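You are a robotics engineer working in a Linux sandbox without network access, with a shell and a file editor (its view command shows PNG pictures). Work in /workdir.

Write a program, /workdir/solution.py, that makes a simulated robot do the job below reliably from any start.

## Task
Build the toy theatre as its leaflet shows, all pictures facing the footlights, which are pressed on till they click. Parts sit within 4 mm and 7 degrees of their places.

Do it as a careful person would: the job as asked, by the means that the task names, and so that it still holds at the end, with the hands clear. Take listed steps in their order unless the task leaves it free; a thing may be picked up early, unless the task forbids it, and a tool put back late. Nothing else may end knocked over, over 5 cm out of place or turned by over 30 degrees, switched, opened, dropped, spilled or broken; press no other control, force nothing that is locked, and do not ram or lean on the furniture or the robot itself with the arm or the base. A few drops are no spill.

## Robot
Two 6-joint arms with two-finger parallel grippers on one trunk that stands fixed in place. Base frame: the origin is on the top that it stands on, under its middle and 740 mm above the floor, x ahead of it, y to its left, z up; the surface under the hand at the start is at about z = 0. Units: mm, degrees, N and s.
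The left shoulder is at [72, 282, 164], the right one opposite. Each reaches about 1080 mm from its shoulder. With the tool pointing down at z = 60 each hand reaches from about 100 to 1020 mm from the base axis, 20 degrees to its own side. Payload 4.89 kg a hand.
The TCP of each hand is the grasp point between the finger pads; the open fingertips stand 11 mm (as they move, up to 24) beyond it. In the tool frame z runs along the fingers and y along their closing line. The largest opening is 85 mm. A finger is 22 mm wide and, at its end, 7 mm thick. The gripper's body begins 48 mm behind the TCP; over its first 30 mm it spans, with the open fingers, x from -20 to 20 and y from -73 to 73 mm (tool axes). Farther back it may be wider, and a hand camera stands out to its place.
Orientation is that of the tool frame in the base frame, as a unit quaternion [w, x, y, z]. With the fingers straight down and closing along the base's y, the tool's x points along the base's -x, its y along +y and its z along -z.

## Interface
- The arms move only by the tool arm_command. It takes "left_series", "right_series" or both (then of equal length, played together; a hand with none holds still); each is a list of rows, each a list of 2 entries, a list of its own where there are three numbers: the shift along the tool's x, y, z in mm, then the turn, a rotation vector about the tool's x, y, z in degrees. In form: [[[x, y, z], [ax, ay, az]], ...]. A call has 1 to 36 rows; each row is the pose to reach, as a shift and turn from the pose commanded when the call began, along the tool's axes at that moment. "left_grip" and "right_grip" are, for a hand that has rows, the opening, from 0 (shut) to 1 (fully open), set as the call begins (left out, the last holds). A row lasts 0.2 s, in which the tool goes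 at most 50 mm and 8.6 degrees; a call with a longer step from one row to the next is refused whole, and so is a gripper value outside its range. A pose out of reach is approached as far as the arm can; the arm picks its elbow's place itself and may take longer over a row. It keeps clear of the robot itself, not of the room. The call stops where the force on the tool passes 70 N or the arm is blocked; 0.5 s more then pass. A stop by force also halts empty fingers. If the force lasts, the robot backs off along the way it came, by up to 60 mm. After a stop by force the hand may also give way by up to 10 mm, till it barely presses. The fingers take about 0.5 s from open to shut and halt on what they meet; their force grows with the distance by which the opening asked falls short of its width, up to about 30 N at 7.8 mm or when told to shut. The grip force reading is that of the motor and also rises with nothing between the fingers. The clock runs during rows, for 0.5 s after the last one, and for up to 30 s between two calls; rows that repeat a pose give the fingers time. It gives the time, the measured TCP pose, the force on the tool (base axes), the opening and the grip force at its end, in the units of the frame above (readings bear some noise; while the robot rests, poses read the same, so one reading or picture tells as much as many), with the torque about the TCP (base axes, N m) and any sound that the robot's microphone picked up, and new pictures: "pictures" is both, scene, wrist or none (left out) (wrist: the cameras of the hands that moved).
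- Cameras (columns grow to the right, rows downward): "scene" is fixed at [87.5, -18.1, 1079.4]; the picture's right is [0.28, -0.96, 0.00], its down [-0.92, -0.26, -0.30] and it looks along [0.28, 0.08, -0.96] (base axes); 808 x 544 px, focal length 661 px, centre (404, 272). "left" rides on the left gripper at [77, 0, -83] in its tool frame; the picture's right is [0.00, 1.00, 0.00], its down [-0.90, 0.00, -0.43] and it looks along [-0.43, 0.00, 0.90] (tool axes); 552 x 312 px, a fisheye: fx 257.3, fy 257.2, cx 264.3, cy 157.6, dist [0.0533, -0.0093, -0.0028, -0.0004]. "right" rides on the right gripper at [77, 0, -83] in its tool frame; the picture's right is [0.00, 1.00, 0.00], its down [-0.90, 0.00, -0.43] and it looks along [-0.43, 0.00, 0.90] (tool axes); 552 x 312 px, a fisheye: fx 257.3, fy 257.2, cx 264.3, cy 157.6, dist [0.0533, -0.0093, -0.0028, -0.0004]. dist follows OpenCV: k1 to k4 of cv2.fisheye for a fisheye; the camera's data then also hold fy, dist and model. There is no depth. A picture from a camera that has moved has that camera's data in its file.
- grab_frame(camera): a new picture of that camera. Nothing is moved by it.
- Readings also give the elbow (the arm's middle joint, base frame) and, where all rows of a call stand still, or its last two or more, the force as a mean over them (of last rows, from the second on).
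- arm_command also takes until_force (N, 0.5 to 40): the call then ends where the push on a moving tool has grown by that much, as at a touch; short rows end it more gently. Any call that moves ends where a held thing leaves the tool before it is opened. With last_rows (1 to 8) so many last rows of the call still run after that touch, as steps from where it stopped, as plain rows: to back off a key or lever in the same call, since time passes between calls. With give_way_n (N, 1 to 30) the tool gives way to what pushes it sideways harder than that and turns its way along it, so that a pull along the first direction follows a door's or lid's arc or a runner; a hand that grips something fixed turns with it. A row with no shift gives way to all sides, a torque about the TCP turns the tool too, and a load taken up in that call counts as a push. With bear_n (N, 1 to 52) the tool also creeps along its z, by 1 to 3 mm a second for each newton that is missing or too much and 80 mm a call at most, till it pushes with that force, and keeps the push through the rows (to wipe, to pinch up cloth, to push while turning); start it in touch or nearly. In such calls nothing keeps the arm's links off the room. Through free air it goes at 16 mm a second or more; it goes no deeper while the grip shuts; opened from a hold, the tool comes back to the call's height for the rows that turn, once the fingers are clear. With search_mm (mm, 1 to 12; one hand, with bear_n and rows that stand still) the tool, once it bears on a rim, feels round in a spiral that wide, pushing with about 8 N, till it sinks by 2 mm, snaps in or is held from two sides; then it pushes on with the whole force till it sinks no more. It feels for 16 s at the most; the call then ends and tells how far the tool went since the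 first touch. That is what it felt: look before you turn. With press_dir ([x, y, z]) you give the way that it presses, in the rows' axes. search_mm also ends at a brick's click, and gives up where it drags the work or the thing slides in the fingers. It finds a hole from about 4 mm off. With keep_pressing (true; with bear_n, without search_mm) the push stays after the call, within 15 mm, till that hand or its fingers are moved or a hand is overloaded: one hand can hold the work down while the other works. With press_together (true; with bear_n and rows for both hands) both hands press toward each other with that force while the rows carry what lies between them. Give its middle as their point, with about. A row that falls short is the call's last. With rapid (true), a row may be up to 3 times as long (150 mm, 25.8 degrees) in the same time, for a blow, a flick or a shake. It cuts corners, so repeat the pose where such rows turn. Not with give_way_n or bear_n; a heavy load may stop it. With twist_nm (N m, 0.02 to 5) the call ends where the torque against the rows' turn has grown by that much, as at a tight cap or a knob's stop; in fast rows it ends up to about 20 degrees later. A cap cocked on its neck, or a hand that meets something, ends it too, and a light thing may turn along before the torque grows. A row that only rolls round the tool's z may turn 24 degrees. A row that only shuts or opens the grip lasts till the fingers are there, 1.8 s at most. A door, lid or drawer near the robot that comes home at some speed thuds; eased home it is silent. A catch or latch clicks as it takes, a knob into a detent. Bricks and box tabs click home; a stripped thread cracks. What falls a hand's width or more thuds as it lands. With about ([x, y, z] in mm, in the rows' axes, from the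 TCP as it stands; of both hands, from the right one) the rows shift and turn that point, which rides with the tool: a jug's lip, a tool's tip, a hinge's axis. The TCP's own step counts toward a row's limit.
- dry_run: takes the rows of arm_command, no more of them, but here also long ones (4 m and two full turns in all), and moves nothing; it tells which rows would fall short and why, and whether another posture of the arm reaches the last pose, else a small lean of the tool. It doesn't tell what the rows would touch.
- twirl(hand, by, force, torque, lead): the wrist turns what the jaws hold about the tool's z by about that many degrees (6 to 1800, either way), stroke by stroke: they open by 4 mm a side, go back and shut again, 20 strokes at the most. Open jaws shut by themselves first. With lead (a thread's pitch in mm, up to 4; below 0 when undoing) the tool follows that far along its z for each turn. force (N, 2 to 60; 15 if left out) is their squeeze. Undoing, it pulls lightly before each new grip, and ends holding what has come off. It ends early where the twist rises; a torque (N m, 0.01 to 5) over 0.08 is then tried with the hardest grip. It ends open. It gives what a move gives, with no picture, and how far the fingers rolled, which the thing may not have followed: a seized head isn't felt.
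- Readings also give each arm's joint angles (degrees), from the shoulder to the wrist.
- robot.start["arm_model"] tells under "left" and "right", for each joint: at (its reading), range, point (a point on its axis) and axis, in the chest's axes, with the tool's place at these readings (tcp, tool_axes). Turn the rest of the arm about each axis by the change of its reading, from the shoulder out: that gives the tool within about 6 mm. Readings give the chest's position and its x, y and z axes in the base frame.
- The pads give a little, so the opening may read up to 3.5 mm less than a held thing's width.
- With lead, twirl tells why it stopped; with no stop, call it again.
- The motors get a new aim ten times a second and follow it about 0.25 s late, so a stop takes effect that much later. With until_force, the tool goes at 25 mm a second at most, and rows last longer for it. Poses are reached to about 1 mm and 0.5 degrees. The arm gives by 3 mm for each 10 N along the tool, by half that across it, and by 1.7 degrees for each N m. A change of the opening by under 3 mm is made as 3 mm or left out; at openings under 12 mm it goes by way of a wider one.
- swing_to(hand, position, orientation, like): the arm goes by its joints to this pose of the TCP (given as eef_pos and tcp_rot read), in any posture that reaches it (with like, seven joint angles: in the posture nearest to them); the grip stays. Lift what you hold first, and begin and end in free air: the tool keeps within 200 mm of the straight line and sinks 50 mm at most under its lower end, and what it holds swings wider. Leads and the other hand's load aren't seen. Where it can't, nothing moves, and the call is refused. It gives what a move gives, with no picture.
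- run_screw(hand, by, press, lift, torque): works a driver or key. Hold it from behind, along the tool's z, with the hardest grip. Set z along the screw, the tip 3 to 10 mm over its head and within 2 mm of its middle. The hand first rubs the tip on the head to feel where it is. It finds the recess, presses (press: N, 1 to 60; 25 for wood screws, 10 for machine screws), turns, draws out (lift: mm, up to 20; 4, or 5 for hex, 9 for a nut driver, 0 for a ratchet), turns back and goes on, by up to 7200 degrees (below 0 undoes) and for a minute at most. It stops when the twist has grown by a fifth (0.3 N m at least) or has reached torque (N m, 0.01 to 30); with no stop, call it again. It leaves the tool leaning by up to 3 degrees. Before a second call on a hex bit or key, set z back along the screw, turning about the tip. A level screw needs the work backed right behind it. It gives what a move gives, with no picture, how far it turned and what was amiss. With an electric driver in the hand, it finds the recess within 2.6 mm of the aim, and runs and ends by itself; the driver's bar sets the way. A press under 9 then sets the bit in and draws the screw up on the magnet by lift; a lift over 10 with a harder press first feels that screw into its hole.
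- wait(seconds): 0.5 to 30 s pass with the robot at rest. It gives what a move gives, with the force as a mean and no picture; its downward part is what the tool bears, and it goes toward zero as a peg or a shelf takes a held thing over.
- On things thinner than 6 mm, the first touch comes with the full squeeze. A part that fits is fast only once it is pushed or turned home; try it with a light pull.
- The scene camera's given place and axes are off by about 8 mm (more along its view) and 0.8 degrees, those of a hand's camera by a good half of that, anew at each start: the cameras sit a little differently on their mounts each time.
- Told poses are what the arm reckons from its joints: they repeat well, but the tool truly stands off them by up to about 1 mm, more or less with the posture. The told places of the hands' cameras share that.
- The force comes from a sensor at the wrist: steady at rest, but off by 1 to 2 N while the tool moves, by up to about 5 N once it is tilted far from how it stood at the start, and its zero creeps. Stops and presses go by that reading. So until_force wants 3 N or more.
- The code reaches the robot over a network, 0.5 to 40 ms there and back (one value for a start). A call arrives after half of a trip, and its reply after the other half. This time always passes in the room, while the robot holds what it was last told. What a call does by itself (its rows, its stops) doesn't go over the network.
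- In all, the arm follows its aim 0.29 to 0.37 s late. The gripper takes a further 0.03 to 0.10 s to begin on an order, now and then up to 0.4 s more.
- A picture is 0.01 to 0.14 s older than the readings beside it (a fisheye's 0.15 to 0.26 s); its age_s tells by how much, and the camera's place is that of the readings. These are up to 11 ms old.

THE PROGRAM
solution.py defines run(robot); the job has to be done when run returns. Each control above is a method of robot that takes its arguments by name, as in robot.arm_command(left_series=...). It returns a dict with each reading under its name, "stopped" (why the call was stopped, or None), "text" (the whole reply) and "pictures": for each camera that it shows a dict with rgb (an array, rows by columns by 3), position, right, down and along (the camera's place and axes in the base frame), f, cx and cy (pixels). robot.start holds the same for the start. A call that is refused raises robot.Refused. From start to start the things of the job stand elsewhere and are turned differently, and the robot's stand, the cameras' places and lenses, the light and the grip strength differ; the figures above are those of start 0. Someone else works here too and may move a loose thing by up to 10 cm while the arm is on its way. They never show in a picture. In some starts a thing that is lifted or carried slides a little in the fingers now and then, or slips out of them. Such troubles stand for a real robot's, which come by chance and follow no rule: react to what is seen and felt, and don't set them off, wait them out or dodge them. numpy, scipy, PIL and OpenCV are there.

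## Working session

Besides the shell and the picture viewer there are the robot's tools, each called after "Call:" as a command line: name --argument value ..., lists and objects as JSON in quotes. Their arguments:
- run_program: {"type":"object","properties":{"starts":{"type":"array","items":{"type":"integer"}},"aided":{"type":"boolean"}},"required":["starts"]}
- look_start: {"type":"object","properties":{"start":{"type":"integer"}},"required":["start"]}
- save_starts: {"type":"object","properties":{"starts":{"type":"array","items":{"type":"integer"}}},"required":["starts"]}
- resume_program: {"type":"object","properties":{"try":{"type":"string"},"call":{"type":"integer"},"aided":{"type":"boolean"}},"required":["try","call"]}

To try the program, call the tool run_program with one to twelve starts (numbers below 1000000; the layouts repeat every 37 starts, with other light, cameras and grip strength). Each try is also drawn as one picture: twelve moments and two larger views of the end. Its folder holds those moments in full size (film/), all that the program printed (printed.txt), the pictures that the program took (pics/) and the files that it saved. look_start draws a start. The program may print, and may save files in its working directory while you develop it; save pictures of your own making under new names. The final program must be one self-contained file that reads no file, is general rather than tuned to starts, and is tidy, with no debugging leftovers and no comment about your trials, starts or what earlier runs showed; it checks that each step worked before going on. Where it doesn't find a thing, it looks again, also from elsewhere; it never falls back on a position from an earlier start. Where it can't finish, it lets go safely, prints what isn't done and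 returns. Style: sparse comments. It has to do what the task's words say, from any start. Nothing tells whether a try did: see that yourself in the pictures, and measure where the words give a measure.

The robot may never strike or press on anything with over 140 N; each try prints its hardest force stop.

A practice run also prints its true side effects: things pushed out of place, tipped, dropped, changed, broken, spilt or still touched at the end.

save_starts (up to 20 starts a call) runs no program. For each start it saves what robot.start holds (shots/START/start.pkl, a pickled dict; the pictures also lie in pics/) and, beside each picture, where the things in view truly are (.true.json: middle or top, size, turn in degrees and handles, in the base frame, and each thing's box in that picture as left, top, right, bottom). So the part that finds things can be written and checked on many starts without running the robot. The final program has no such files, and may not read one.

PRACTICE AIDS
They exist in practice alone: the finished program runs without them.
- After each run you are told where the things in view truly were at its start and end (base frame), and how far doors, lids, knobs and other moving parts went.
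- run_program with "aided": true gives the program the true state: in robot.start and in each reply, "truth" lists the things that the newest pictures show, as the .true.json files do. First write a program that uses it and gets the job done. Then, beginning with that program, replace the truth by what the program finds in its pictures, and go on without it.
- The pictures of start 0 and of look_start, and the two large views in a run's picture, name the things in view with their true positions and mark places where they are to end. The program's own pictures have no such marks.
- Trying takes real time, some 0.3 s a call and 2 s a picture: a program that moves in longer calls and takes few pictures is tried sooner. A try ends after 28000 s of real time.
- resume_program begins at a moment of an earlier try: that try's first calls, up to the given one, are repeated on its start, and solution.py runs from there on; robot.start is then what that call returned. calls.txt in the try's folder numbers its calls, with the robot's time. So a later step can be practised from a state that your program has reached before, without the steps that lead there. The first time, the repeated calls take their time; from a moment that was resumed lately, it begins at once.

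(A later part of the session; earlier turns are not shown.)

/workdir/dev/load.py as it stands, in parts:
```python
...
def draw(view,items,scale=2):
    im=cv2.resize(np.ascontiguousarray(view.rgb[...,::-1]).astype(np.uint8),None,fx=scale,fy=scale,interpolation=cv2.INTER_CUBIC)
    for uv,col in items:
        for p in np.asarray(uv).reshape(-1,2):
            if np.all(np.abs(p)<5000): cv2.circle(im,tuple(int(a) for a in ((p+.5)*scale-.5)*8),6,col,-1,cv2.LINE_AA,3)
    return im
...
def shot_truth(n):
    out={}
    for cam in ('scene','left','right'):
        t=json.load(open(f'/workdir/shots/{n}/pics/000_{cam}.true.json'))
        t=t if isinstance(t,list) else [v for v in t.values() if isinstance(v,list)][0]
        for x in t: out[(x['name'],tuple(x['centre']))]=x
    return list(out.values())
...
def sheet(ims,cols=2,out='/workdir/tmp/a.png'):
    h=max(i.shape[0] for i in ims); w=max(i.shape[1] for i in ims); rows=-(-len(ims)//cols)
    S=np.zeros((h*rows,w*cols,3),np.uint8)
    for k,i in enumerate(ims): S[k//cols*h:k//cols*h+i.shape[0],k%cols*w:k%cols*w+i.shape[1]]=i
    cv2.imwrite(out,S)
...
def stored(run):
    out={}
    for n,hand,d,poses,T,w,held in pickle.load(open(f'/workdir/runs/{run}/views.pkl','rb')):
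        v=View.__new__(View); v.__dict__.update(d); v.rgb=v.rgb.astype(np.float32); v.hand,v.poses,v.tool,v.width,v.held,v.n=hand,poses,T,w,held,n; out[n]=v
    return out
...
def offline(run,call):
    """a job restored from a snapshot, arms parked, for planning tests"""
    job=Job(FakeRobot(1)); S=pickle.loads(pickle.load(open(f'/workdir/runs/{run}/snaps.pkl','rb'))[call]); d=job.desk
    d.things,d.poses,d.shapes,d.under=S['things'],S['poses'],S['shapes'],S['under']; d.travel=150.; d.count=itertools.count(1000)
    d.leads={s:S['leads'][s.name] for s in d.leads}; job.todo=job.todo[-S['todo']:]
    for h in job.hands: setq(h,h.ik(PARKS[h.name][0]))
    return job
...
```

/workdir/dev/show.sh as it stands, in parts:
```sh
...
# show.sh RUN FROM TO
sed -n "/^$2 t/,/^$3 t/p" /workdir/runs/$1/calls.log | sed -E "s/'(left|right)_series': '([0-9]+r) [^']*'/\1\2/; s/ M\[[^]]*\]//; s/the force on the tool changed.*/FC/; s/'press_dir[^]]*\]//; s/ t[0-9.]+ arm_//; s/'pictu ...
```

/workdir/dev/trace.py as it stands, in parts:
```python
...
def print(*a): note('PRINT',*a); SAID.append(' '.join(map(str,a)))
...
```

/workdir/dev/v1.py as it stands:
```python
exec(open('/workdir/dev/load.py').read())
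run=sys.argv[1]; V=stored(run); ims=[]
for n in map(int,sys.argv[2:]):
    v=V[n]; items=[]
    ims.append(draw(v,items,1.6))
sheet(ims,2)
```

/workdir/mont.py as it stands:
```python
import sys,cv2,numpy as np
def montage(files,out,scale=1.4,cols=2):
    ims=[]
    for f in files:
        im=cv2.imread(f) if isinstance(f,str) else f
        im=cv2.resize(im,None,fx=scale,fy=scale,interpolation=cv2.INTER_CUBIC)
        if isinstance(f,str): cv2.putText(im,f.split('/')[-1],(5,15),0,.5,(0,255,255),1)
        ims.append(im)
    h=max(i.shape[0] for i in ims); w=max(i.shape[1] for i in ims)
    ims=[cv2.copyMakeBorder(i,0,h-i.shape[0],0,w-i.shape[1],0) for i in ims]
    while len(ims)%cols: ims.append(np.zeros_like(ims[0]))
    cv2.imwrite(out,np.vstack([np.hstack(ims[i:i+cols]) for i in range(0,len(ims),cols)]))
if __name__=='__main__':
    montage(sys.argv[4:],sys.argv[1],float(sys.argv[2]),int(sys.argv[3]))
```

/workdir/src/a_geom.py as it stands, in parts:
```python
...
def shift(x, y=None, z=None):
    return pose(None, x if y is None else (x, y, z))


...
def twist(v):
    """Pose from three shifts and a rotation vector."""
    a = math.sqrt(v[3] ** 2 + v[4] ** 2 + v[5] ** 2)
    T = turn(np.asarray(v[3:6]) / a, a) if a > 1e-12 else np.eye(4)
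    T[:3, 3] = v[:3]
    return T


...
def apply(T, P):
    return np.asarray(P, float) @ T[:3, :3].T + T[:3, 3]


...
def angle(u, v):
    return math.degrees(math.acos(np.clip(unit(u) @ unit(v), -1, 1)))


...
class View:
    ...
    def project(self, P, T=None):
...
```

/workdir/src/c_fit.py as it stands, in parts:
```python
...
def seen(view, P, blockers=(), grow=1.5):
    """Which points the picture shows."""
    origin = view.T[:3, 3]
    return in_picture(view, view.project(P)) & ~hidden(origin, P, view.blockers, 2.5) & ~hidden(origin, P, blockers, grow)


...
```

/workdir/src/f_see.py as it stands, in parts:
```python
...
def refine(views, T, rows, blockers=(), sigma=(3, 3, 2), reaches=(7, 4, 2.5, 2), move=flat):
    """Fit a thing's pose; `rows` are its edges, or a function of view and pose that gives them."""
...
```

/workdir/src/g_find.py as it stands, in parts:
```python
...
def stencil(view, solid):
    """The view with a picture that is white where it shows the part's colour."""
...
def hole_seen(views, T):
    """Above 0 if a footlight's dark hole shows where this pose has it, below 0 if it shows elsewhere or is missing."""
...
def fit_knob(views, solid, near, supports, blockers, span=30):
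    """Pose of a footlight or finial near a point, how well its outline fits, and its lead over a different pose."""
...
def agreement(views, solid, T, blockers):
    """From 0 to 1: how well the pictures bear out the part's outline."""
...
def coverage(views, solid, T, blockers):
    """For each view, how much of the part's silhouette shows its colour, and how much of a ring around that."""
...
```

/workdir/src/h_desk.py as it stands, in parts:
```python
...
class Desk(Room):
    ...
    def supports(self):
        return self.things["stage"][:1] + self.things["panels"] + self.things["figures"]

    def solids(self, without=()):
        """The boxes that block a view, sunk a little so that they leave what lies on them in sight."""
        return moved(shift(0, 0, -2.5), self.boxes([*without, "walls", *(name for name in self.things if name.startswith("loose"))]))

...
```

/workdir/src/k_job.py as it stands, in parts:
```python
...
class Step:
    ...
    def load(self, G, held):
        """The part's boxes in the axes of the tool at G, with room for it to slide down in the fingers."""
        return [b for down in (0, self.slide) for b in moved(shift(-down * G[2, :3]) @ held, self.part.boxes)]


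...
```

```bash
cd /workdir; cat src/e_room.py; grep -n "heaps" runs/025_start*/calls.log | cut -c1-200
```

```text
# ---------------------------------------------------------------- keeping clear

POST = [box((-52, -52, 0), (52, 52, 45)), box((-70, -32, 0), (42, 32, 130)), box((-90, -28, 0), (18, 28, 1100))]
OUTS = ((0, 0, 0), (60, 0, 0), (0, 80, 0), (-90, 0, 0), (0, 0, 70), (-60, 0, 35))
CAMERA = pose(np.column_stack([[0, 1, 0], [-0.9026, 0, -0.4305], [-0.4305, 0, 0.9026]]), (77, 0, -83))


def skin(boxes, spacing):
    """Points spread over the faces of the boxes."""
    out = [np.zeros((0, 3))]
    for B, half in boxes:
        P = np.stack(np.meshgrid(*[np.linspace(-h, h, math.ceil(2 * h / spacing) + 1) for h in half]), -1).reshape(-1, 3)
        out.append(apply(B, P[(np.abs(P) > half - 1e-6).any(1)]))
    return np.vstack(out)


def gripper_skin(width, known={}):
    """Points on the fingers and on the rest of the gripper."""
    width = round(width)
    if width not in known:
        boxes = gripper_boxes(width)
        tips = [boxes[i] for i in (2, 3, 7, 8)]
        rest = [b for i, b in enumerate(boxes) if i not in (2, 3, 7, 8)]
        P = skin(rest, 12.0)
        known[width] = skin(tips, 4.0), P[distance(P, rest) > -1]
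    return known[width]


def beads(ends):
    """Spheres along the links: middles, radii and link numbers."""
    counts = (4, 4, 12, 4, 12, 5, 4, 4)
    link = np.repeat(np.arange(8), counts)
    s = np.concatenate([np.linspace(0, 1, n) for n in counts])[:, None]
    return ends[link, 0] * (1 - s) + ends[link, 1] * s, RADII[link], link


def apart(P, r, Q, s):
    return float((np.sqrt(np.maximum((P * P).sum(1)[:, None] + (Q * Q).sum(1) - 2 * P @ Q.T, 0)) - s - np.reshape(r, (-1, 1))).min())


def looking_at(target, azimuth, elevation, reach):
    """Tool pose whose camera has the target in its middle."""
    R = down((0, 0, 0), azimuth, elevation - 64.5)
    C = R @ CAMERA
    return shift(np.asarray(target, float) - C[:3, 2] * reach - C[:3, 3]) @ R


class Room:
    """What stands where, and ways between it."""

    def __init__(self, rig):
        self.rig = rig
        self.things = {"post": POST}
        self.travel = 290.0

    def boxes(self, without=()):
        return [b for name, boxes in self.things.items() if name not in without for b in boxes]

    def gauge(self, hand, width=None, without=(), load=None, other=None):
        """A function of the joint angles: the gaps left by the fingers with their load, and by all else."""
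        boxes = self.boxes(without)
        tips, body = gripper_skin(hand.width if width is None else width)
        tips = np.vstack([tips, skin(hand.load if load is None else load, 4.0)])
        span = np.linalg.norm(np.vstack([tips, body]), axis=1).max() + 40
        middles, sizes = np.array([B[:3, 3] for B, _ in boxes]), np.array([norm(half) for _, half in boxes])
        mate = self.rig.other(hand)
        if other is not False:
            T, ends = mate.frames(mate.q if other is None else other)
            mate_middles, mate_radii, _ = beads(ends)
            mate_boxes = moved(T, gripper_boxes(mate.width) + mate.load)

        def gaps(q):
            T, ends = hand.frames(q)
            near = [b for b, k in zip(boxes, np.linalg.norm(middles - T[:3, 3], axis=1) - sizes < span) if k]
            P, Q = apply(T, tips), apply(T, body)
            C, r, link = beads(ends)
            far, own, Q3 = link >= 3, link <= 2, np.vstack([Q[::3], P[::12]])
            fine = min(distance(P, near).min(), P[:, 2].min())
            coarse = min(distance(Q, near).min() + 6, Q[:, 2].min() + 6, (distance(C[link >= 2], boxes) - r[link >= 2]).min(),
                         (C[far, 2] - r[far]).min(), apart(Q3, 0, C[link <= 4], r[link <= 4]) - 13,
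                         apart(C[link >= 5], r[link >= 5], C[own], r[own]) - 13)
            if other is not False:
                coarse = min(coarse, apart(C, r, mate_middles, mate_radii) - 10, apart(Q3, 0, mate_middles, mate_radii) - 10,
                             (distance(C[far], mate_boxes) - r[far]).min() - 5, distance(Q3, mate_boxes).min() - 5)
            return fine, coarse

        return gaps

    def fits(self, hand, T, gaps, fine=15.0, coarse=15.0):
        q = hand.ik(T)
        return q is not None and all(np.greater_equal(gaps(q), (fine, coarse)))

    def way_out(self, hand, T, lift, gaps):
        """Whether the hand can rise clear, once it has been lifted from this pose."""
        return any(all(self.fits(hand, hand.aside(T, lift + 100 * k, *np.multiply(out, k)), gaps, 0, 2) for k in (0, 0.5, 1)) for out in OUTS)

    def ways(self, hand, goal, width=None, floor=0.0, margin=14.0):
        """Clear ways to the goal as lists of poses, the lowest first; they cross over at the height `floor` or more."""
        ends, gauges = (hand.aim, goal), (self.gauge(hand, max(hand.width, width or 0)), self.gauge(hand, width))
        if not self.fits(hand, goal, gauges[1], -1, 0):
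            return
        least = [np.minimum(gaps(hand.q if q is None else q), margin) - 1.5 for gaps, q in zip(gauges, map(hand.ik, ends))]

        def clear(way, gaps=gauges[0]):
            for T in way[4::5] + [T for i, T in enumerate(way) if i % 5 != 4]:
                need = np.full(2, margin - 1.5)
                for end, low in zip(ends, least):
                    gone = min(norm((T - end)[:2, 3]) - 12, norm((T - end)[:3, 3]) - 50)
                    need = np.minimum(need, low + max(gone, 0) * np.array([0.5, 0.08]))
                if not self.fits(hand, T, gaps, *need):
                    return False
            return True

        @functools.cache
        def leave(end, z, out):
            way = between(ends[end], hand.aside(ends[end], z - ends[end][2, 3], *out), 22)
            return clear(way, gauges[end]) and [ends[end]] + way

        if norm((goal - ends[0])[:2, 3]) > 30:
            floor = max(floor, 45 + skin(hand.load, 500)[:, 2].max() if hand.load else self.travel)
        floor = max(floor, min(T[2, 3] for T in ends))
        levels = [{max(z, floor, T[2, 3]) for z in (0, 100, 130, 160, 200, 240, 290, 340)} for T in ends]
        options = sorted(itertools.product(levels[0], OUTS, levels[1], OUTS),
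                         key=lambda o: o[0] + o[2] + abs(o[0] - o[2]) / 2 + 4 * (norm(o[1]) + norm(o[3])))
        side = math.copysign(1, hand.base[1])
        vias = (lambda T: T, lambda T: hand.aside(T, 60, 120), lambda T: down((380, 230 * side, 300)), lambda T: down((430, 400 * side, 300)))
        for via, option in itertools.product(vias, options):
            out, back = leave(0, *option[:2]), leave(1, *option[2:])
            if out and back:
                a, b = hand.ik(out[-1]), hand.ik(back[-1])
                middle = hand.ik(via(hand.fk((a + b) / 2)))
                if middle is None or not clear([hand.fk(q) for q in (middle, (a + middle) / 2, (middle + b) / 2)]):
                    continue
                across = swing(hand, a, middle) + swing(hand, middle, b)
                if clear(across):
                    yield thinned(ends[0], out[1:] + across + back[-2::-1])

    def allowed(self, hand, way):
        """Whether the robot itself takes this way to its end."""
        picked = [way[i] for i in np.unique(np.linspace(0, len(way) - 1, min(len(way), 36)).round().astype(int))]
        rows, last = [], np.zeros(3)
        for T in picked:
            step = untwist(inv(hand.aim) @ T)
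            last = min(step[3:], step[3:] - 360 * unit(step[3:]), key=lambda r: norm(r - last))
            rows.append([step[:3].round(2).tolist(), last.round(2).tolist()])
        try:
            reply = self.rig.call("dry_run", **{f"{hand.name}_series": rows})
        except self.rig.robot.Refused:
            return True
        return "fall short" not in reply["text"]

    def go(self, hand, goal, then=(), floor=0.0, **options):
        """Move to the goal by a clear way; `then` are poses that must be in reach from there."""
        ways = (way for margin in ((14, 8) if hand.load else (14,)) for way in self.ways(hand, goal, options.get("grip"), floor, margin))
        for way in itertools.islice(ways, 3):
            if self.allowed(hand, way + list(then)):
                stopped = hand.play(way, **options)
                if stopped or norm(hand.T[:3, 3] - goal[:3, 3]) > 8:
                    raise Blocked(f"the {hand.name} hand was stopped on its way: {stopped}")
                hand.unloaded = hand.force
                return True
        return False


def swing(hand, a, b):
    """Poses along an even change of the joint angles, without the first."""
    n = 1
    while True:
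        way = [hand.fk(a + (b - a) * i / n) for i in range(n + 1)]
        steps = np.array([untwist(inv(A) @ B) for A, B in zip(way, way[1:])])
        excess = max(np.linalg.norm(steps[:, :3], axis=1).max() / 22, np.linalg.norm(steps[:, 3:], axis=1).max() / 3.9)
        if excess <= 1:
            return way[1:]
        n = max(n + 1, math.ceil(n * excess))


def thinned(start, way):
    """Drop the poses that lie in line with their neighbours, as far as a row's length allows."""
    out = [start]
    for T, after in zip(way, way[1:]):
        step, part = untwist(inv(out[-1]) @ after), untwist(inv(out[-1]) @ T)
        bend = norm(np.cross(part[:3], unit(step[:3])))
        if norm(step[:3]) > 45 or norm(step[3:]) > 7.9 or bend > 2:
            out.append(T)
    return out[1:] + [way[-1]]
runs/025_start10/calls.log:48:# heaps 7v 47 => [[410.63  41.36  30.  ] [650.76 399.69  30.  ]]
runs/025_start12/calls.log:48:# heaps 7v 47 => [[396.64  48.35  30.  ] [645.98 400.79  30.  ]]
runs/025_start17/calls.log:48:# heaps 7v 47 => [[413.06  46.22  30.  ] [643.77 397.62  30.  ]]
runs/025_start17/calls.log:782:# heaps 1v 40 => []
runs/025_start17/calls.log:784:# heaps 2v 40 => []
runs/025_start17/calls.log:786:# heaps 3v 40 => []
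runs/025_start20/calls.log:48:# heaps 7v 47 => [[382.75  57.93  30.  ] [646.23 399.87  30.  ]]
runs/025_start25/calls.log:48:# heaps 7v 47 => [[376.37  41.97  30.  ] [648.3  401.81  30.  ]]
runs/025_start27/calls.log:48:# heaps 7v 47 => [[344.64  47.    30.  ] [596.4  397.08  30.  ]]
runs/025_start28/calls.log:48:# heaps 7v 47 => [[298.78  -5.9   30.  ] [545.75 350.72  30.  ]]
runs/025_start29/calls.log:48:# heaps 7v 47 => [[346.95 133.92  30.  ] [597.07 481.62  30.  ]]
```

```bash
cd /workdir; sed -n 150,290p runs/025_start29/calls.log | grep -v "^DRY\|coverage\|^ \[" | sed -E "s/'(left|right)_series': '([0-9]+r) [^']*'/\1\2/; s/ M\[[^]]*\]//; s/ F\[[^]]*\]//" | cut -c1-150 | tail -42; rm -f tmp/a.png; python dev/v1.py 025_start29 55 56 57 53
```

```text
# fit_knob 2v footlight [213.73 416.22  17.5 ] => [T(213.9,416.2,17.0|y91.3 t90) 0.60 0.01]
69 t229.6 arm_ {left11r, 'pictures': 'wrist'} -> [283.2, 407.9, 134.9] w26.0 
# fit_knob 3v footlight [214.07 407.71  17.5 ] => [T(213.6,404.1,16.9|y87.5 t89) 0.61 0.07]
# find footlight => [T(213.6,404.1,17.0|y87.3 t90) loose footlight 19]
# NOWAY left T(215.1,412.6,66.8|y-0.0 t165)
# NOWAY left T(212.0,412.6,66.8|y-0.0 t165)
# NOWAY left T(215.1,412.6,66.8|y-0.0 t165)
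# NOWAY left T(212.0,412.6,66.8|y-0.0 t165)
# PRINT footlight 2: no hand can take it where it lies
# > back_off
70 t243.0 arm_ {left3r, 'until_force': 12} -> [283.5, 407.2, 179.2] w26.0 
71 t247.1 arm_ {left16r, 'pictures': 'wrist'} -> [214.0, 365.6, 97.3] w26.0 
72 t249.5 arm_ {left8r, 'pictures': 'wrist'} -> [240.7, 376.6, 97.0] w26.0 
# fit_knob 2v footlight [213.57 404.08  17.5 ] => [T(214.0,416.8,17.1|y90.1 t91) 0.64 0.02]
73 t253.4 arm_ {left11r, 'pictures': 'wrist'} -> [283.6, 407.9, 134.9] w26.0 
# fit_knob 3v footlight [214.03 408.26  17.5 ] => [T(213.8,416.7,17.4|y89.5 t92) 0.61 0.13]
# find footlight => [T(213.8,416.7,17.1|y-90.5 t90) loose footlight 20]
# NOWAY left T(214.8,408.2,66.9|y-0.0 t165)
# NOWAY left T(211.7,408.2,66.9|y-0.0 t165)
# NOWAY left T(214.8,408.2,66.9|y-0.0 t165)
# NOWAY left T(211.7,408.2,66.9|y-0.0 t165)
# PRINT footlight 2: no hand can take it where it lies
# > back_off
74 t266.9 arm_ {left3r, 'until_force': 12} -> [283.3, 407.9, 179.5] w26.0 
75 t271.0 arm_ {left16r, 'pictures': 'wrist'} -> [214.2, 378.6, 97.0] w26.0 
76 t273.4 arm_ {left8r, 'pictures': 'wrist'} -> [241.0, 390.0, 97.4] w26.0 
# fit_knob 2v footlight [213.78 416.69  17.5 ] => [T(213.9,404.1,16.9|y89.7 t88) 0.61 0.05]
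77 t277.3 arm_ {left11r, 'pictures': 'wrist'} -> [283.2, 412.6, 134.8] w26.0 
# fit_knob 3v footlight [213.94 412.57  17.5 ] => [T(218.2,408.0,23.4|y-36.1 t132) 0.60 0.04]
# find footlight => [T(218.2,408.0,23.4|y-36.1 t132) loose footlight 21]
# NOWAY left T(214.1,411.7,66.8|y-0.0 t165)
# NOWAY left T(214.1,411.7,66.8|y-0.0 t165)
78 t284.9 arm_ {left21r, 'left_grip': 0.29411764705882354} -> [227.6, 411.6, 149.4] w26.0 
79 t287.1 arm_ {left7r, 'left_grip': 0.29411764705882354, 'pictures': 'wrist'} -> [219.6, 411.7, 67.1] w26.0 
# refine 1v T(218.2,408.0,23.4|y-36.1 t132) => [T(219.7,407.5,23.4|y-36.1 t132) 0.67]
# agreement 1v footlight => 0.64
# > take left footlight 2 loose footlight 21 T(221.3,411.3,37.0|y180.0 t150)
80 t288.0 arm_ {left1r} -> [221.2, 411.4, 67.2] w26.0 
81 t290.2 arm_ {left7r, 'until_force': 8} -> [220.5, 411.7, 40.1] w26.0 stopped in row 7 (left hand): the force on the tool changed by as much as was 
# PRINT footlight 2: the fingers meet something on the way down
# PRINT Stopped: the fingers meet something on the way down. Not done: footlight 2, waves, whale, boat, houses, lighthouse, hills, clock tower, fir tr
82 t293.0 arm_ {left10r} -> [420.6, 379.4, 300.4] w26.0 
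```

View /workdir/tmp/a.png

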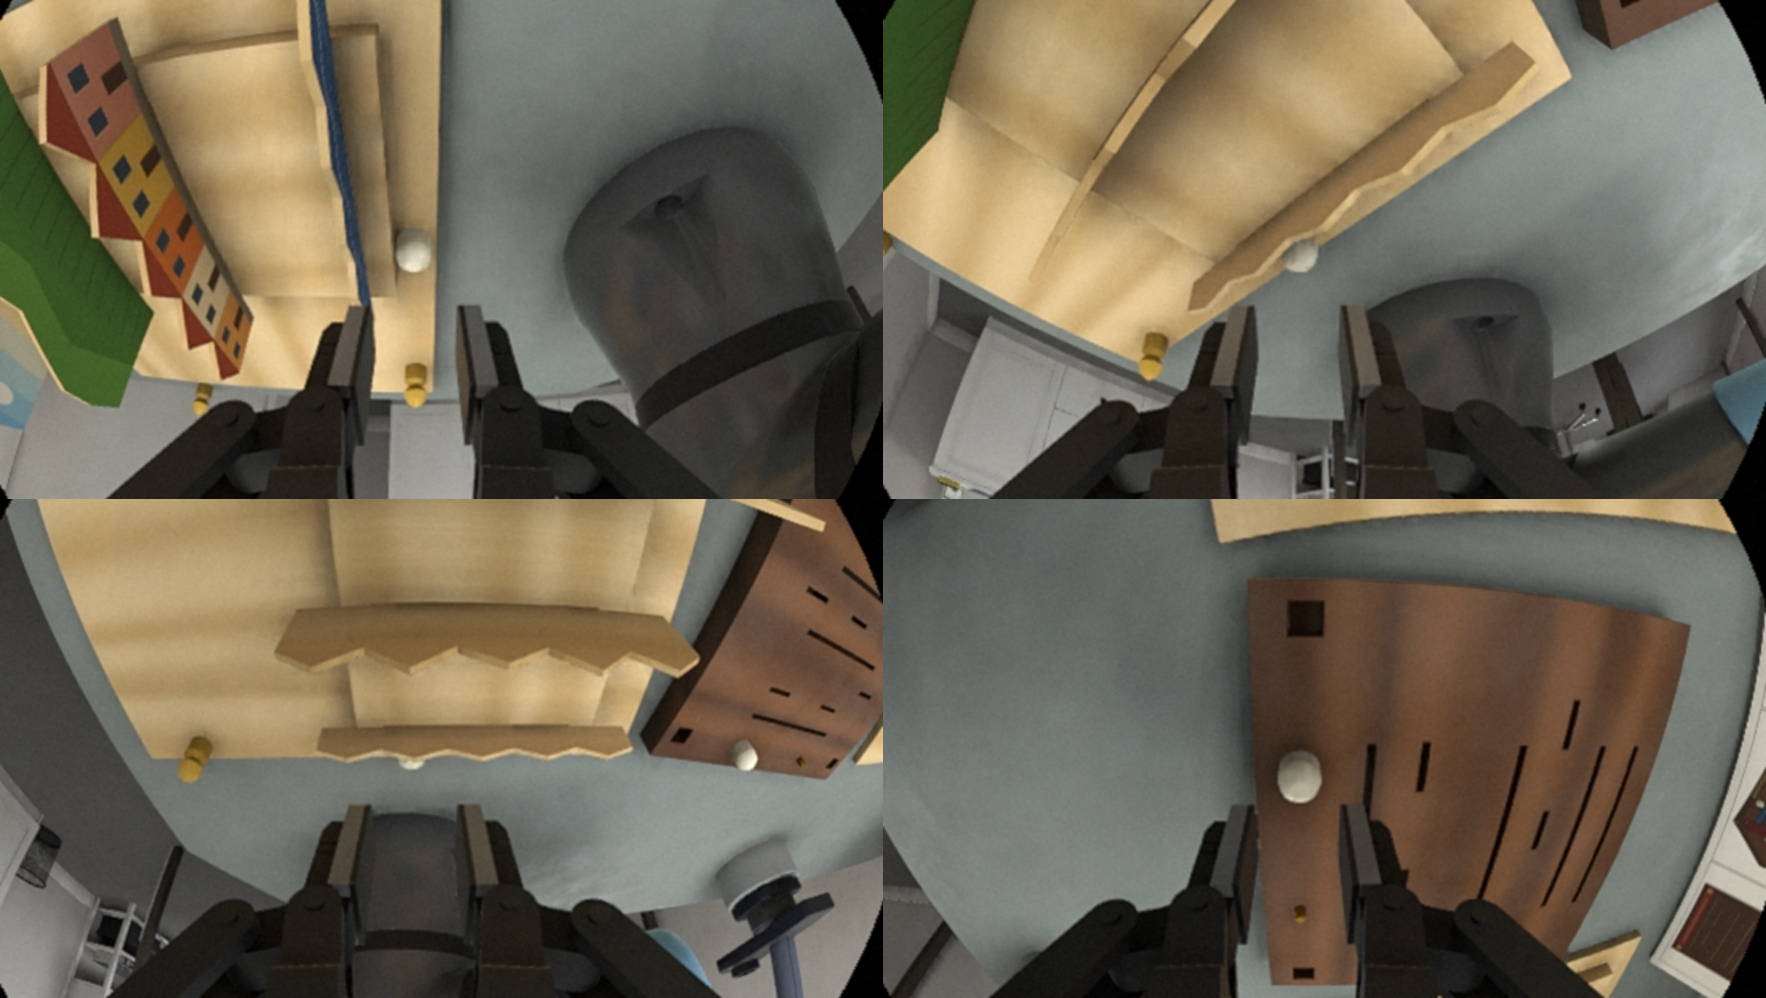

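```bash
cd /workdir; cat src/g_find.py; cat dev/load.py | head -80; ls shots | tr '\n' ' '
```

```text
# ---------------------------------------------------------------- finding things on the desk

CELL = 2.0
PLAN = np.stack(np.meshgrid(np.arange(-30, 762, CELL), np.arange(-660, 720, CELL), indexing="ij"), -1)
SHADES = {"stage": lambda r, b, _: (r > 0.24) & (r < 0.55) & (b < -0.07) & (r + b > 0.03),
          "board": lambda r, b, _: (r > 0.12) & (r < 0.33) & (b < -0.16) & (b > -0.48) & (r + b < 0.02),
          "desk": lambda r, b, _: (np.abs(r) < 0.04) & (np.abs(b) < 0.045),
          "paper": lambda r, b, light: (r > 0.035) & (r < 0.13) & (b > -0.11) & (light > np.median(light) + 0.1),
          "red": lambda r, b, _: (r > 0.62) & (b > -0.35)}


def balance(views):
    """Learn a camera's colour cast from the bare desk."""
    P = np.dstack([PLAN, 0 * PLAN[..., 0]])[60:290:4, 130:560:4].reshape(-1, 3)
    tints = np.vstack([np.column_stack(view.colours(P[seen(view, P)])[:2]) for view in views])
    middle = np.zeros(2)
    for width in (0.1, 0.06, 0.04):
        middle = np.median(tints[np.linalg.norm(tints - middle, axis=1) < width], 0)
    views[0].cast += middle


def plan_view(view, z, blockers=(), plan=PLAN):
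    """The picture's colours laid over the plan at the height z, and where it shows that height."""
    P = np.dstack([plan, z + 0 * plan[..., 0]])
    few = P[1::3, 1::3]
    shown = seen(view, few.reshape(-1, 3), blockers).reshape(few.shape[:2]) & (np.linalg.norm(few - view.T[:3, 3], axis=2) < 700)
    return view.colours(P), np.kron(shown, np.ones((3, 3), np.float32))


def shade_plan(views, shade, z, blockers=()):
    """From 1 where all pictures show that shade to -1 where none does; 0 where nothing is seen."""
    layers = [plan_view(view, z, blockers) for view in views]
    votes = sum(shown * (2.0 * SHADES[shade](*colours) - 1) for colours, shown in layers)
    return (votes / np.maximum(sum(shown for _, shown in layers), 1)).astype(np.float32)


def match(plan, inside, around, yaws, ahead=0.0):
    """Best pose of a patch of half sizes `inside` within a rim `around`, and how well it fits (1 at most)."""
    small = cv2.resize(plan, None, fx=0.5, fy=0.5, interpolation=cv2.INTER_AREA)
    n = math.ceil(math.hypot(*around) / (2 * CELL))
    offsets = 2 * CELL * np.stack(np.meshgrid(*[np.arange(-n, n + 1)] * 2, indexing="ij"), -1)
    best = (-1.0, None)
    for yaw in yaws:
        own = offsets @ turn(Z, yaw)[:2, :2]
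        core = (np.abs(own) <= inside).all(2)
        rim = (np.abs(own + (ahead, 0)) <= around).all(2) & ~core
        score = cv2.filter2D(small, -1, (core / core.sum() - rim / rim.sum()).astype(np.float32) / 2, borderType=cv2.BORDER_CONSTANT)
        i, j = np.unravel_index(score.argmax(), score.shape)
        if score[i, j] > best[0]:
            best = float(score[i, j]), flat(*PLAN[2 * i, 2 * j] + CELL / 2, yaw)
    return best[::-1]


def blank(plan, T, half):
    """The plan without a patch."""
    own = np.abs((PLAN - T[:2, 3]) @ T[:2, :2])
    return np.where((own < half).all(2), np.float32(-1), plan)


def knob_plan(views, solid, z, blockers=(), plan=PLAN):
    """How much each spot looks like a footlight or a finial, over the pictures that show it."""
    disc = cv2.getStructuringElement(cv2.MORPH_ELLIPSE, (7, 7)).astype(np.float32)
    total, count = 0.0, 0.0
    for view in views:
        colours, shown = plan_view(view, z, blockers, plan)
        r, b, light = (cv2.filter2D(c.astype(np.float32), -1, disc / disc.sum()) for c in colours)
        if solid is FOOTLIGHT:
            value, fits = light, (r > 0.01) & (r < 0.17) & (b > -0.22) & (b < 0.02)
        else:
            value, fits = -b, (r > 0.1) & (r < 0.45) & (b < -0.38)
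        ring = np.array([ndimage.shift(value, 11 * turn(Z, 22.5 * k)[:2, 0], order=0, mode="nearest") for k in range(16)])
        around = np.maximum(np.sort(ring, 0)[-5], np.minimum(ring[:8], ring[8:]).max(0))
        bare = ndimage.uniform_filter(1.0 * sum(SHADES[k](*colours) for k in ("desk", "board", "stage")), 27)
        total = total + shown * fits * np.tanh(np.maximum(value - around, 0) / 0.35) * np.clip(2 * bare, 0.3, 1)
        count = count + shown
    return ndimage.gaussian_filter(total / (count + 0.6), 1.2)


def crease_plan(views, blockers):
    """The share of the pictures that show an edge at each spot, of those that look down on it."""
    total, count = 0.0, 0.0
    for view in views:
        (_, _, light), shown = plan_view(view, 25, blockers)
        shown = shown * (np.linalg.norm(PLAN - view.T[:2, 3], axis=2) < 0.9 * view.T[2, 3])
        total = total + shown * (np.abs(ndimage.gaussian_filter(light, 1) - ndimage.gaussian_filter(light, 3)) > 0.025)
        count = count + shown
    return total / np.maximum(count, 1)


def peaks(plan, least, most=8):
    top = np.argwhere((plan == ndimage.maximum_filter(plan, 11)) & (plan > least))
    return sorted(map(tuple, top), key=lambda k: -plan[k])[:most]


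def floor_at(P, supports):
    """Height of what lies under these points."""
    z = np.zeros(P.shape[:-1])
    for B, half in supports:
        z = np.where((np.abs((P[..., :2] - B[:2, 3]) @ B[:2, :2]) < half[:2]).all(-1), np.maximum(z, B[2, 3] + half[2]), z)
    return z


def stencil(view, solid):
    """The view with a picture that is white where it shows the part's colour."""
    r, b, _ = view.colours()

    def above(value, level, width):
        return np.clip(0.5 + (value - level) / width, 0, 1)

    if solid is FOOTLIGHT:
        white = np.maximum(above(r - b, 0.085, 0.1), above(view.rgb[..., 1], 246, 8)) * above(b - r, -0.33, 0.14) * above(r, 0, 0.04)
    else:
        white = above(-b, 0.5, 0.25) * above(r, 0.05, 0.1) * above(-r, -0.5, 0.1)
    out = copy.copy(view)
    out.rgb = np.dstack([100 + 60 * white] * 3).astype(np.float32)
    return out


def silhouette(view, solid, T, corner, size):
    mask = np.zeros((size, size), np.uint8)
    for _, uv in solid.hulls(view, T):
        cv2.fillConvexPoly(mask, np.round((uv - corner) * 16).astype(np.int32), 255, cv2.LINE_AA, 4)
    return cv2.GaussianBlur(mask.astype(np.float32) / 255, (0, 0), 0.7) ** 3


def hole_seen(views, T):
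    """Above 0 if a footlight's dark hole shows where this pose has it, below 0 if it shows elsewhere or is missing."""
    votes = []
    for view in views:
        C = view.T
        light = cv2.GaussianBlur(np.log(view.rgb[..., 1] + 3), (0, 0), 0.8)
        size = int(9 * view.f[0] / norm(T[:3, 3] - C[:3, 3])) | 1
        pits = cv2.morphologyEx(light, cv2.MORPH_BLACKHAT, cv2.getStructuringElement(cv2.MORPH_ELLIPSE, (size, size)))
        facing = unit(T[:3, 3] - C[:3, 3]) @ T[:3, 2]
        spot = rings([(1.2, 0 if facing > 0 else FOOTLIGHT.height - 1)], 6)
        dark = min(view.sample(view.project(apply(T, spot)), pits).max() / 0.3, 1)
        if abs(facing) > 0.35:
            votes.append(dark - 0.5 if facing > 0 else min(0, 0.5 - dark))
    return sum(votes) / len(views)


def fit_knob(views, solid, near, supports, blockers, span=30):
    """Pose of a footlight or finial near a point, how well its outline fits, and its lead over a different pose."""
    stencils = [stencil(view, solid) for view in views]
    steps = np.arange(-span, span + 1.0)
    grid = np.stack(np.meshgrid(near[0] + steps, near[1] + steps), -1).reshape(-1, 2)
    floors = np.unique(np.vstack([np.column_stack([grid, floor_at(grid + d, supports)])
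                                  for d in itertools.product((-3, 3), repeat=2)]), axis=0)
    half = shift(0, 0, solid.height / 2)
    tilts = {0: 1, 88: 16} if solid is FINIAL else {0: 1, 90: 16, 139: 10, 180: 1}
    guesses = []
    for tilt, count in tilts.items():
        for k in range(count):
            R = turn(Z, 360 * k / count) @ turn(Y, tilt) @ inv(half)
            middles = floors - apply(R, solid.points)[:, 2].min() * Z
            cover = -0.1 * (np.linalg.norm(middles[:, :2] - near[:2], axis=1) / span) ** 2
            for view in stencils:
                scale = view.f[0] / norm(near - view.T[:3, 3])
                n = int(22 * scale)
                mask = silhouette(view, solid, shift(near) @ R, view.project(near) - n, 2 * n + 1)
                score = cv2.filter2D((view.rgb[..., 0] - 130) / 30, -1, mask)
                cover = cover + view.sample(view.project(middles), score) / (17 * solid.height * scale ** 2) / len(views)
            guesses.append((cover.max(), shift(middles[cover.argmax()]) @ R))
    found = []
    for cover, T in sorted(guesses, key=lambda g: -g[0])[:12]:
        for reaches in ((3, 2), (2,)):
            T, _ = refine(views, T, solid.rows, blockers, (2, 2, 0.25, 3, 3), reaches,
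                          lambda x, y, z, a, b, T=T: inv(T) @ shift(x, y, z) @ T @ half @ twist([0, 0, 0, a, b, 0]) @ inv(half))
        fit = agreement(views, solid, T, blockers)
        found.append((fit + 0.5 * cover + (0.3 * hole_seen(views, T) if solid is FOOTLIGHT else 0), fit, T))
    score, fit, T = max(found, key=lambda f: f[0])
    return T, fit, score - max([f[0] for f in found if angle(f[2][:3, 2], T[:3, 2]) > 35], default=0)


def agreement(views, solid, T, blockers):
    """From 0 to 1: how well the pictures bear out the part's outline."""
    scores = [np.zeros(1)]
    for view in views:
        rows = solid.rows(view, T)
        rows = rows[seen(view, apply(T, rows[:, :3]), blockers)] if len(rows) else rows
        if len(rows):
            uv, _, strength = trace(view, view.T, T, rows, 2)
            miss = np.linalg.norm(uv - view.project(apply(T, rows[:, :3])), axis=1)
            scores.append(np.minimum(strength / 0.15, 1) * np.exp(-0.5 * (miss / 0.8) ** 2))
    return float(np.concatenate(scores).mean())


def coverage(views, solid, T, blockers):
    """For each view, how much of the part's silhouette shows its colour, and how much of a ring around that."""
    shares = []
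    for view in views:
        middle = apply(T, (0, 0, solid.height / 2))
        scale = view.f[0] / norm(middle - view.T[:3, 3])
        n = int(30 * scale)
        corner = view.project(middle) - n
        uv = corner + np.stack(np.meshgrid(*[np.arange(2 * n + 1)] * 2), -1)
        outside = ndimage.distance_transform_edt(silhouette(view, solid, T, corner, 2 * n + 1) < 0.3) / scale
        P = view.T[:3, 3] + view.rays(uv) * (view.f[0] / scale - 10)
        shown = seen(view, P.reshape(-1, 3), blockers).reshape(outside.shape)
        white = (stencil(view, solid).sample(uv)[..., 0] - 100) / 60
        shares.append([white[k].sum() / max(k.sum(), 30) for k in (shown & (outside == 0), shown & (outside > 2.5) & (outside < 10))])
    return np.array(shares).T
import glob,pickle,sys
sys.path.insert(0,'/workdir')
for _f in sorted(glob.glob('/workdir/src/[a-y]_*.py')):
    exec(compile(open(_f).read(),_f,'exec'),globals())
from mont import montage
class Fake:
    def __init__(s,n): s.start=pickle.load(open(f'/workdir/shots/{n}/start.pkl','rb'))
def jpath(h,G):
    q0,q1=h.ik(h.T),h.ik(G)
    n=2
    while True:
        P=[h.fk(q0+(q1-q0)*i/n) for i in range(n+1)]
        d=[untwist(inv(a)@b) for a,b in zip(P,P[1:])]
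        if max(norm(x[:3]) for x in d)<45 and max(norm(x[3:]) for x in d)<8: return P[1:]
        n+=1
CAM=pose(np.column_stack([[0,1,0],[-.9026,0,-.4305],[-.4305,0,.9026]]),(77,0,-83))
def eye_pose(target,az,el,d):
    R=down((0,0,0),az,-(90-el-25.5)); C=R@CAM
    return shift(np.array(target)-C[:3,2]*d-C[:3,3])@R
CAP=[2000]
class Spy:
    """Logs calls to calls.log and keeps replies with pictures."""
    def __init__(s,robot):
        s._r=robot; s.start={'arm_model':Fake(1).start['arm_model'],**robot.start}; s.Refused=robot.Refused; s.n=0; s.f=open('calls.log','w'); s.keep=[]; s.t=0
    def __getattr__(s,name):
        fn=getattr(s._r,name)
        def call(**k):
            if getattr(s,'t',0)-s.start.get('time',0)>CAP[0]: raise RuntimeError('dev time cap')
            try: r=fn(**k); s.t=r.get('time',s.t) if name!='dry_run' else s.t
            except s.Refused as e:
                s.f.write(f'REFUSED {name} {e}\n'); s.f.flush(); raise
            if name!='dry_run':
                s.n+=1
                o={a:(f"{len(b)}r {np.round(b[-1],1).ravel().tolist()}" if a.endswith('series') else b) for a,b in k.items()}
                hs=[h for h in('left','right') if h+'_series' in k] or ['left']
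                t=' '.join(f"{r.get(h+'_eef_pos')} w{r.get(h+'_width')} F{r.get(h+'_wrist_force')} M{r.get(h+'_moment')}" for h in hs)
                known=('stops so far','left_','right_','chest','time','left joints','right joints')
                extra=' ; '.join(l for l in r['text'].split('\n') if not l.startswith(known))
                s.f.write(f"{s.n} t{r.get('time')} {name[:4]} {o} -> {t} {extra}\n"); s.f.flush()
            elif 'fall short' in r['text']: s.f.write('DRY '+r['text'][:300].replace('\n',' ')+'\n'); s.f.flush()
            return r
        return call
def draw(view,items,scale=2):
    im=cv2.resize(np.ascontiguousarray(view.rgb[...,::-1]).astype(np.uint8),None,fx=scale,fy=scale,interpolation=cv2.INTER_CUBIC)
    for uv,col in items:
        for p in np.asarray(uv).reshape(-1,2):
            if np.all(np.abs(p)<5000): cv2.circle(im,tuple(int(a) for a in ((p+.5)*scale-.5)*8),6,col,-1,cv2.LINE_AA,3)
    return im
def leaflet_boxes(T):
    return [box((0,-210,-3),(297,210,0),T@turn(Y,-55)), box((60,-210,0),(180,210,80),T), box((175,-900,0),(400,900,1200),T), box((-900,-900,0),(400,-620,1200),T)]
def truth_desk(n):
    job=Job(FakeRobot(n)); d=job.desk; t={x['name']:x for x in shot_truth(n)}
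    P=lambda x: flat(*x['centre'][:2],x['yaw']+90)
    A=P(t['waves panel'])@shift(105,60,0); B=P(t['sailing boat figure'])@shift(-25,20,0)
    for name,T in zip(BASES,(P(t['theatre stage']),A,B)): d.put(name,T,BASES[name][4])
    for name,(part,rack,place) in STORED.items(): d.put(name,d.poses[rack]@shift(*place,9),part.boxes,rack)
    d.put('leaflet',flat(A[0,3]+157,A[1,3]-298,0),LEAFLET); back,right=A[0,3]+331,B[1,3]-325
    d.things["walls"]=[box((back,-1200,0),(back+300,1200,1200)),box((-900,right-300,0),(back,right,1200))]; d.travel=150.
    if 'theatre header' in t: d.put('loose header',laid(P(t['theatre header']),d.supports()),HEADER.boxes)
    for h in job.hands: setq(h,h.ik(PARKS[h.name][0]))
    return job
import json
def shot_truth(n):
    out={}
    for cam in ('scene','left','right'):
        t=json.load(open(f'/workdir/shots/{n}/pics/000_{cam}.true.json'))
        t=t if isinstance(t,list) else [v for v in t.values() if isinstance(v,list)][0]
        for x in t: out[(x['name'],tuple(x['centre']))]=x
    return list(out.values())
def setq(h,q):
    T=h.fk(q); x,y,z,w=Rotation.from_matrix(T[:3,:3]).as_quat(); L=h.rig.last
    L[h.name+'_joint angles']=np.insert(q,2,0); L[h.name+'_eef_pos']=T[:3,3]; L[h.name+'_tcp_rot']=[w,x,y,z]; h.aim=T
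def sheet(ims,cols=2,out='/workdir/tmp/a.png'):
    h=max(i.shape[0] for i in ims); w=max(i.shape[1] for i in ims); rows=-(-len(ims)//cols)
    S=np.zeros((h*rows,w*cols,3),np.uint8)
    for k,i in enumerate(ims): S[k//cols*h:k//cols*h+i.shape[0],k%cols*w:k%cols*w+i.shape[1]]=i
    cv2.imwrite(out,S)
def replay(run):
    """rig + views (with .tag,.hand) of a data-collection run"""
    D=pickle.load(open(f'/workdir/runs/{run}/data.pkl','rb')); rig=Rig(Fake(1)); V=[]
0 1 10 11 12 13 14 15 16 17 18 19 2 20 21 22 23 24 25 26 27 28 29 3 30 31 32 33 34 35 36 4 5 6 7 8 9 
```

```bash
cd /workdir; sed -n 80,140p dev/load.py; cat > tmp/t.py <<'E'
exec(open('/workdir/dev/load.py').read())
for x in shot_truth(29):
    if 'foot' in x['name'] or 'finial' in x['name']: print({k:x[k] for k in x if k not in('box',)})
E
python tmp/t.py; ls dev
```

```text
    D=pickle.load(open(f'/workdir/runs/{run}/data.pkl','rb')); rig=Rig(Fake(1)); V=[]
    for d in D['data']:
        h=getattr(rig,d['hand']); o=rig.other(h); setq(rig.left,d['ql']); setq(rig.right,d['qr'])
        rig.last[h.name+'_width']=d['w']; rig.last[o.name+'_width']=d['wo']; rig.last['pictures']={h.name:d['pic']}
        v=h.view(); v.tag=d['tag']; v.hand=h.name; V.append(v)
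    return rig,V,D
RUNS=[f'012_start{s}' for s in (0,2,7,9,13,15,17,18,26,33)]
def stored(run):
    out={}
    for n,hand,d,poses,T,w,held in pickle.load(open(f'/workdir/runs/{run}/views.pkl','rb')):
        v=View.__new__(View); v.__dict__.update(d); v.rgb=v.rgb.astype(np.float32); v.hand,v.poses,v.tool,v.width,v.held,v.n=hand,poses,T,w,held,n; out[n]=v
    return out
class FakeRobot(Fake):
    class Refused(Exception): pass
def offline(run,call):
    """a job restored from a snapshot, arms parked, for planning tests"""
    job=Job(FakeRobot(1)); S=pickle.loads(pickle.load(open(f'/workdir/runs/{run}/snaps.pkl','rb'))[call]); d=job.desk
    d.things,d.poses,d.shapes,d.under=S['things'],S['poses'],S['shapes'],S['under']; d.travel=150.; d.count=itertools.count(1000)
    d.leads={s:S['leads'][s.name] for s in d.leads}; job.todo=job.todo[-S['todo']:]
    for h in job.hands: setq(h,h.ik(PARKS[h.name][0]))
    return job
def face(v,T,ys,zs,k=3,x=0):
    u,w=np.meshgrid(np.arange(*ys,1/k),np.arange(*zs,1/k)); return np.clip(v.sample(v.project(apply(T,np.dstack([x+0*u,u,w]))))[...,::-1],0,255).astype(np.uint8)[::-1]
{'name': 'finial', 'centre': [424.0, 624.0, 16.0], 'size': [17.0, 17.0, 31.0], 'yaw': -163.0, 'tilt': 0, 'foot_top_z': [0.0, 31.0]}
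{'name': 'finial', 'centre': [216.0, 547.0, 25.0], 'size': [17.0, 17.0, 31.0], 'yaw': 155.0, 'tilt': 0, 'foot_top_z': [9.0, 40.0]}
{'name': 'footlight', 'centre': [214.0, 411.0, 18.0], 'size': [16.0, 16.0, 17.0], 'yaw': -175.0, 'tilt': 0, 'foot_top_z': [9.0, 26.0]}
build.sh
f1.py
f2.py
f3.py
f4.py
f5.py
g1.py
g2.py
g3.py
g4.py
g5.py
g6.py
load.py
m1.py
m2.py
m3.py
p1.py
plan.py
sc.py
show.sh
sub.py
sum.py
t1.py
t2.py
t3.py
t4.py
t5.py
t6.py
t7.py
trace.py
v1.py
v2.py
v3.py
x1.py
x10.py
x11.py
x12.py
x13.py
x14.py
x15.py
x2.py
x3.py
x4.py
x5.py
x6.py
x7.py
x8.py
x9.py
```

```bash
cd /workdir; cat > tmp/t.py <<'E'
exec(open('/workdir/dev/load.py').read())
run='025_start29'; V=stored(run); job=offline(run,53); d=job.desk
views=[V[55],V[56],V[57]]; s=FOOTLIGHT; bl=d.solids()
half=shift(0,0,8.5)
T0=shift(214,411,9)
T=T0
for reaches in ((3,2),(2,)):
    T,_=refine(views,T,s.rows,bl,(2,2,.25,3,3),reaches,lambda x,y,z,a,b,T=T: inv(T)@shift(x,y,z)@T@half@twist([0,0,0,a,b,0])@inv(half))
print(T[:3,3],angle(T[:3,2],Z),agreement(views,s,T,bl),[agreement([v],s,T,bl) for v in views],hole_seen(views,T),coverage(views,s,T,bl))
T2,fit,lead=fit_knob(views,s,np.array([214,408,17.5]),d.supports(),bl)
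print(T2[:3,3],angle(T2[:3,2],Z),fit,lead,[agreement([v],s,T2,bl) for v in views],hole_seen(views,T2),coverage(views,s,T2,bl))
ims=[]
for v in views:
  for TT in (T,T2):
    rows=s.rows(v,TT); rows=rows[seen(v,apply(TT,rows[:,:3]),bl)]
    im=draw(v,[(v.project(apply(TT,rows[:,:3])),(0,0,255))],7); c=(v.project(apply(T,(0,0,8)))*7).astype(int)
    ims.append(im[c[1]-150:c[1]+150,c[0]-150:c[0]+150])
ims=ims[0::2]+ims[1::2]
for v in views:
    im=draw(stencil(v,s),[],7); c=(v.project(apply(T,(0,0,8)))*7).astype(int); ims.append(im[c[1]-150:c[1]+150,c[0]-150:c[0]+150])
sheet(ims,3)
print(inv(d.poses['panels'])@T[:,3])
E
rm -f tmp/a.png; python tmp/t.py
```

```text
[214.11316826 411.8305827    9.31644045] 2.162399831430847 0.8762696661344318 [0.8856356336806842, 0.8148294895973422, 0.8590551591559074] 0.0 [[8.63453387e-01 9.34049292e-01 9.39389212e-01]
 [6.56375576e-02 6.47475318e-02 8.92539451e-04]]
[214.15939376 416.41160841  16.81122399] 88.9238384439618 0.6377662983714095 0.019646920284983826 [0.8088617955778717, 0.4302487987072307, 0.35444730099089056] 0.0 [[0.86663942 0.81862895 0.85286726]
 [0.06408863 0.0600254  0.00284128]]
[-129.32233506  -23.97952187    9.31644045    1.        ]
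```

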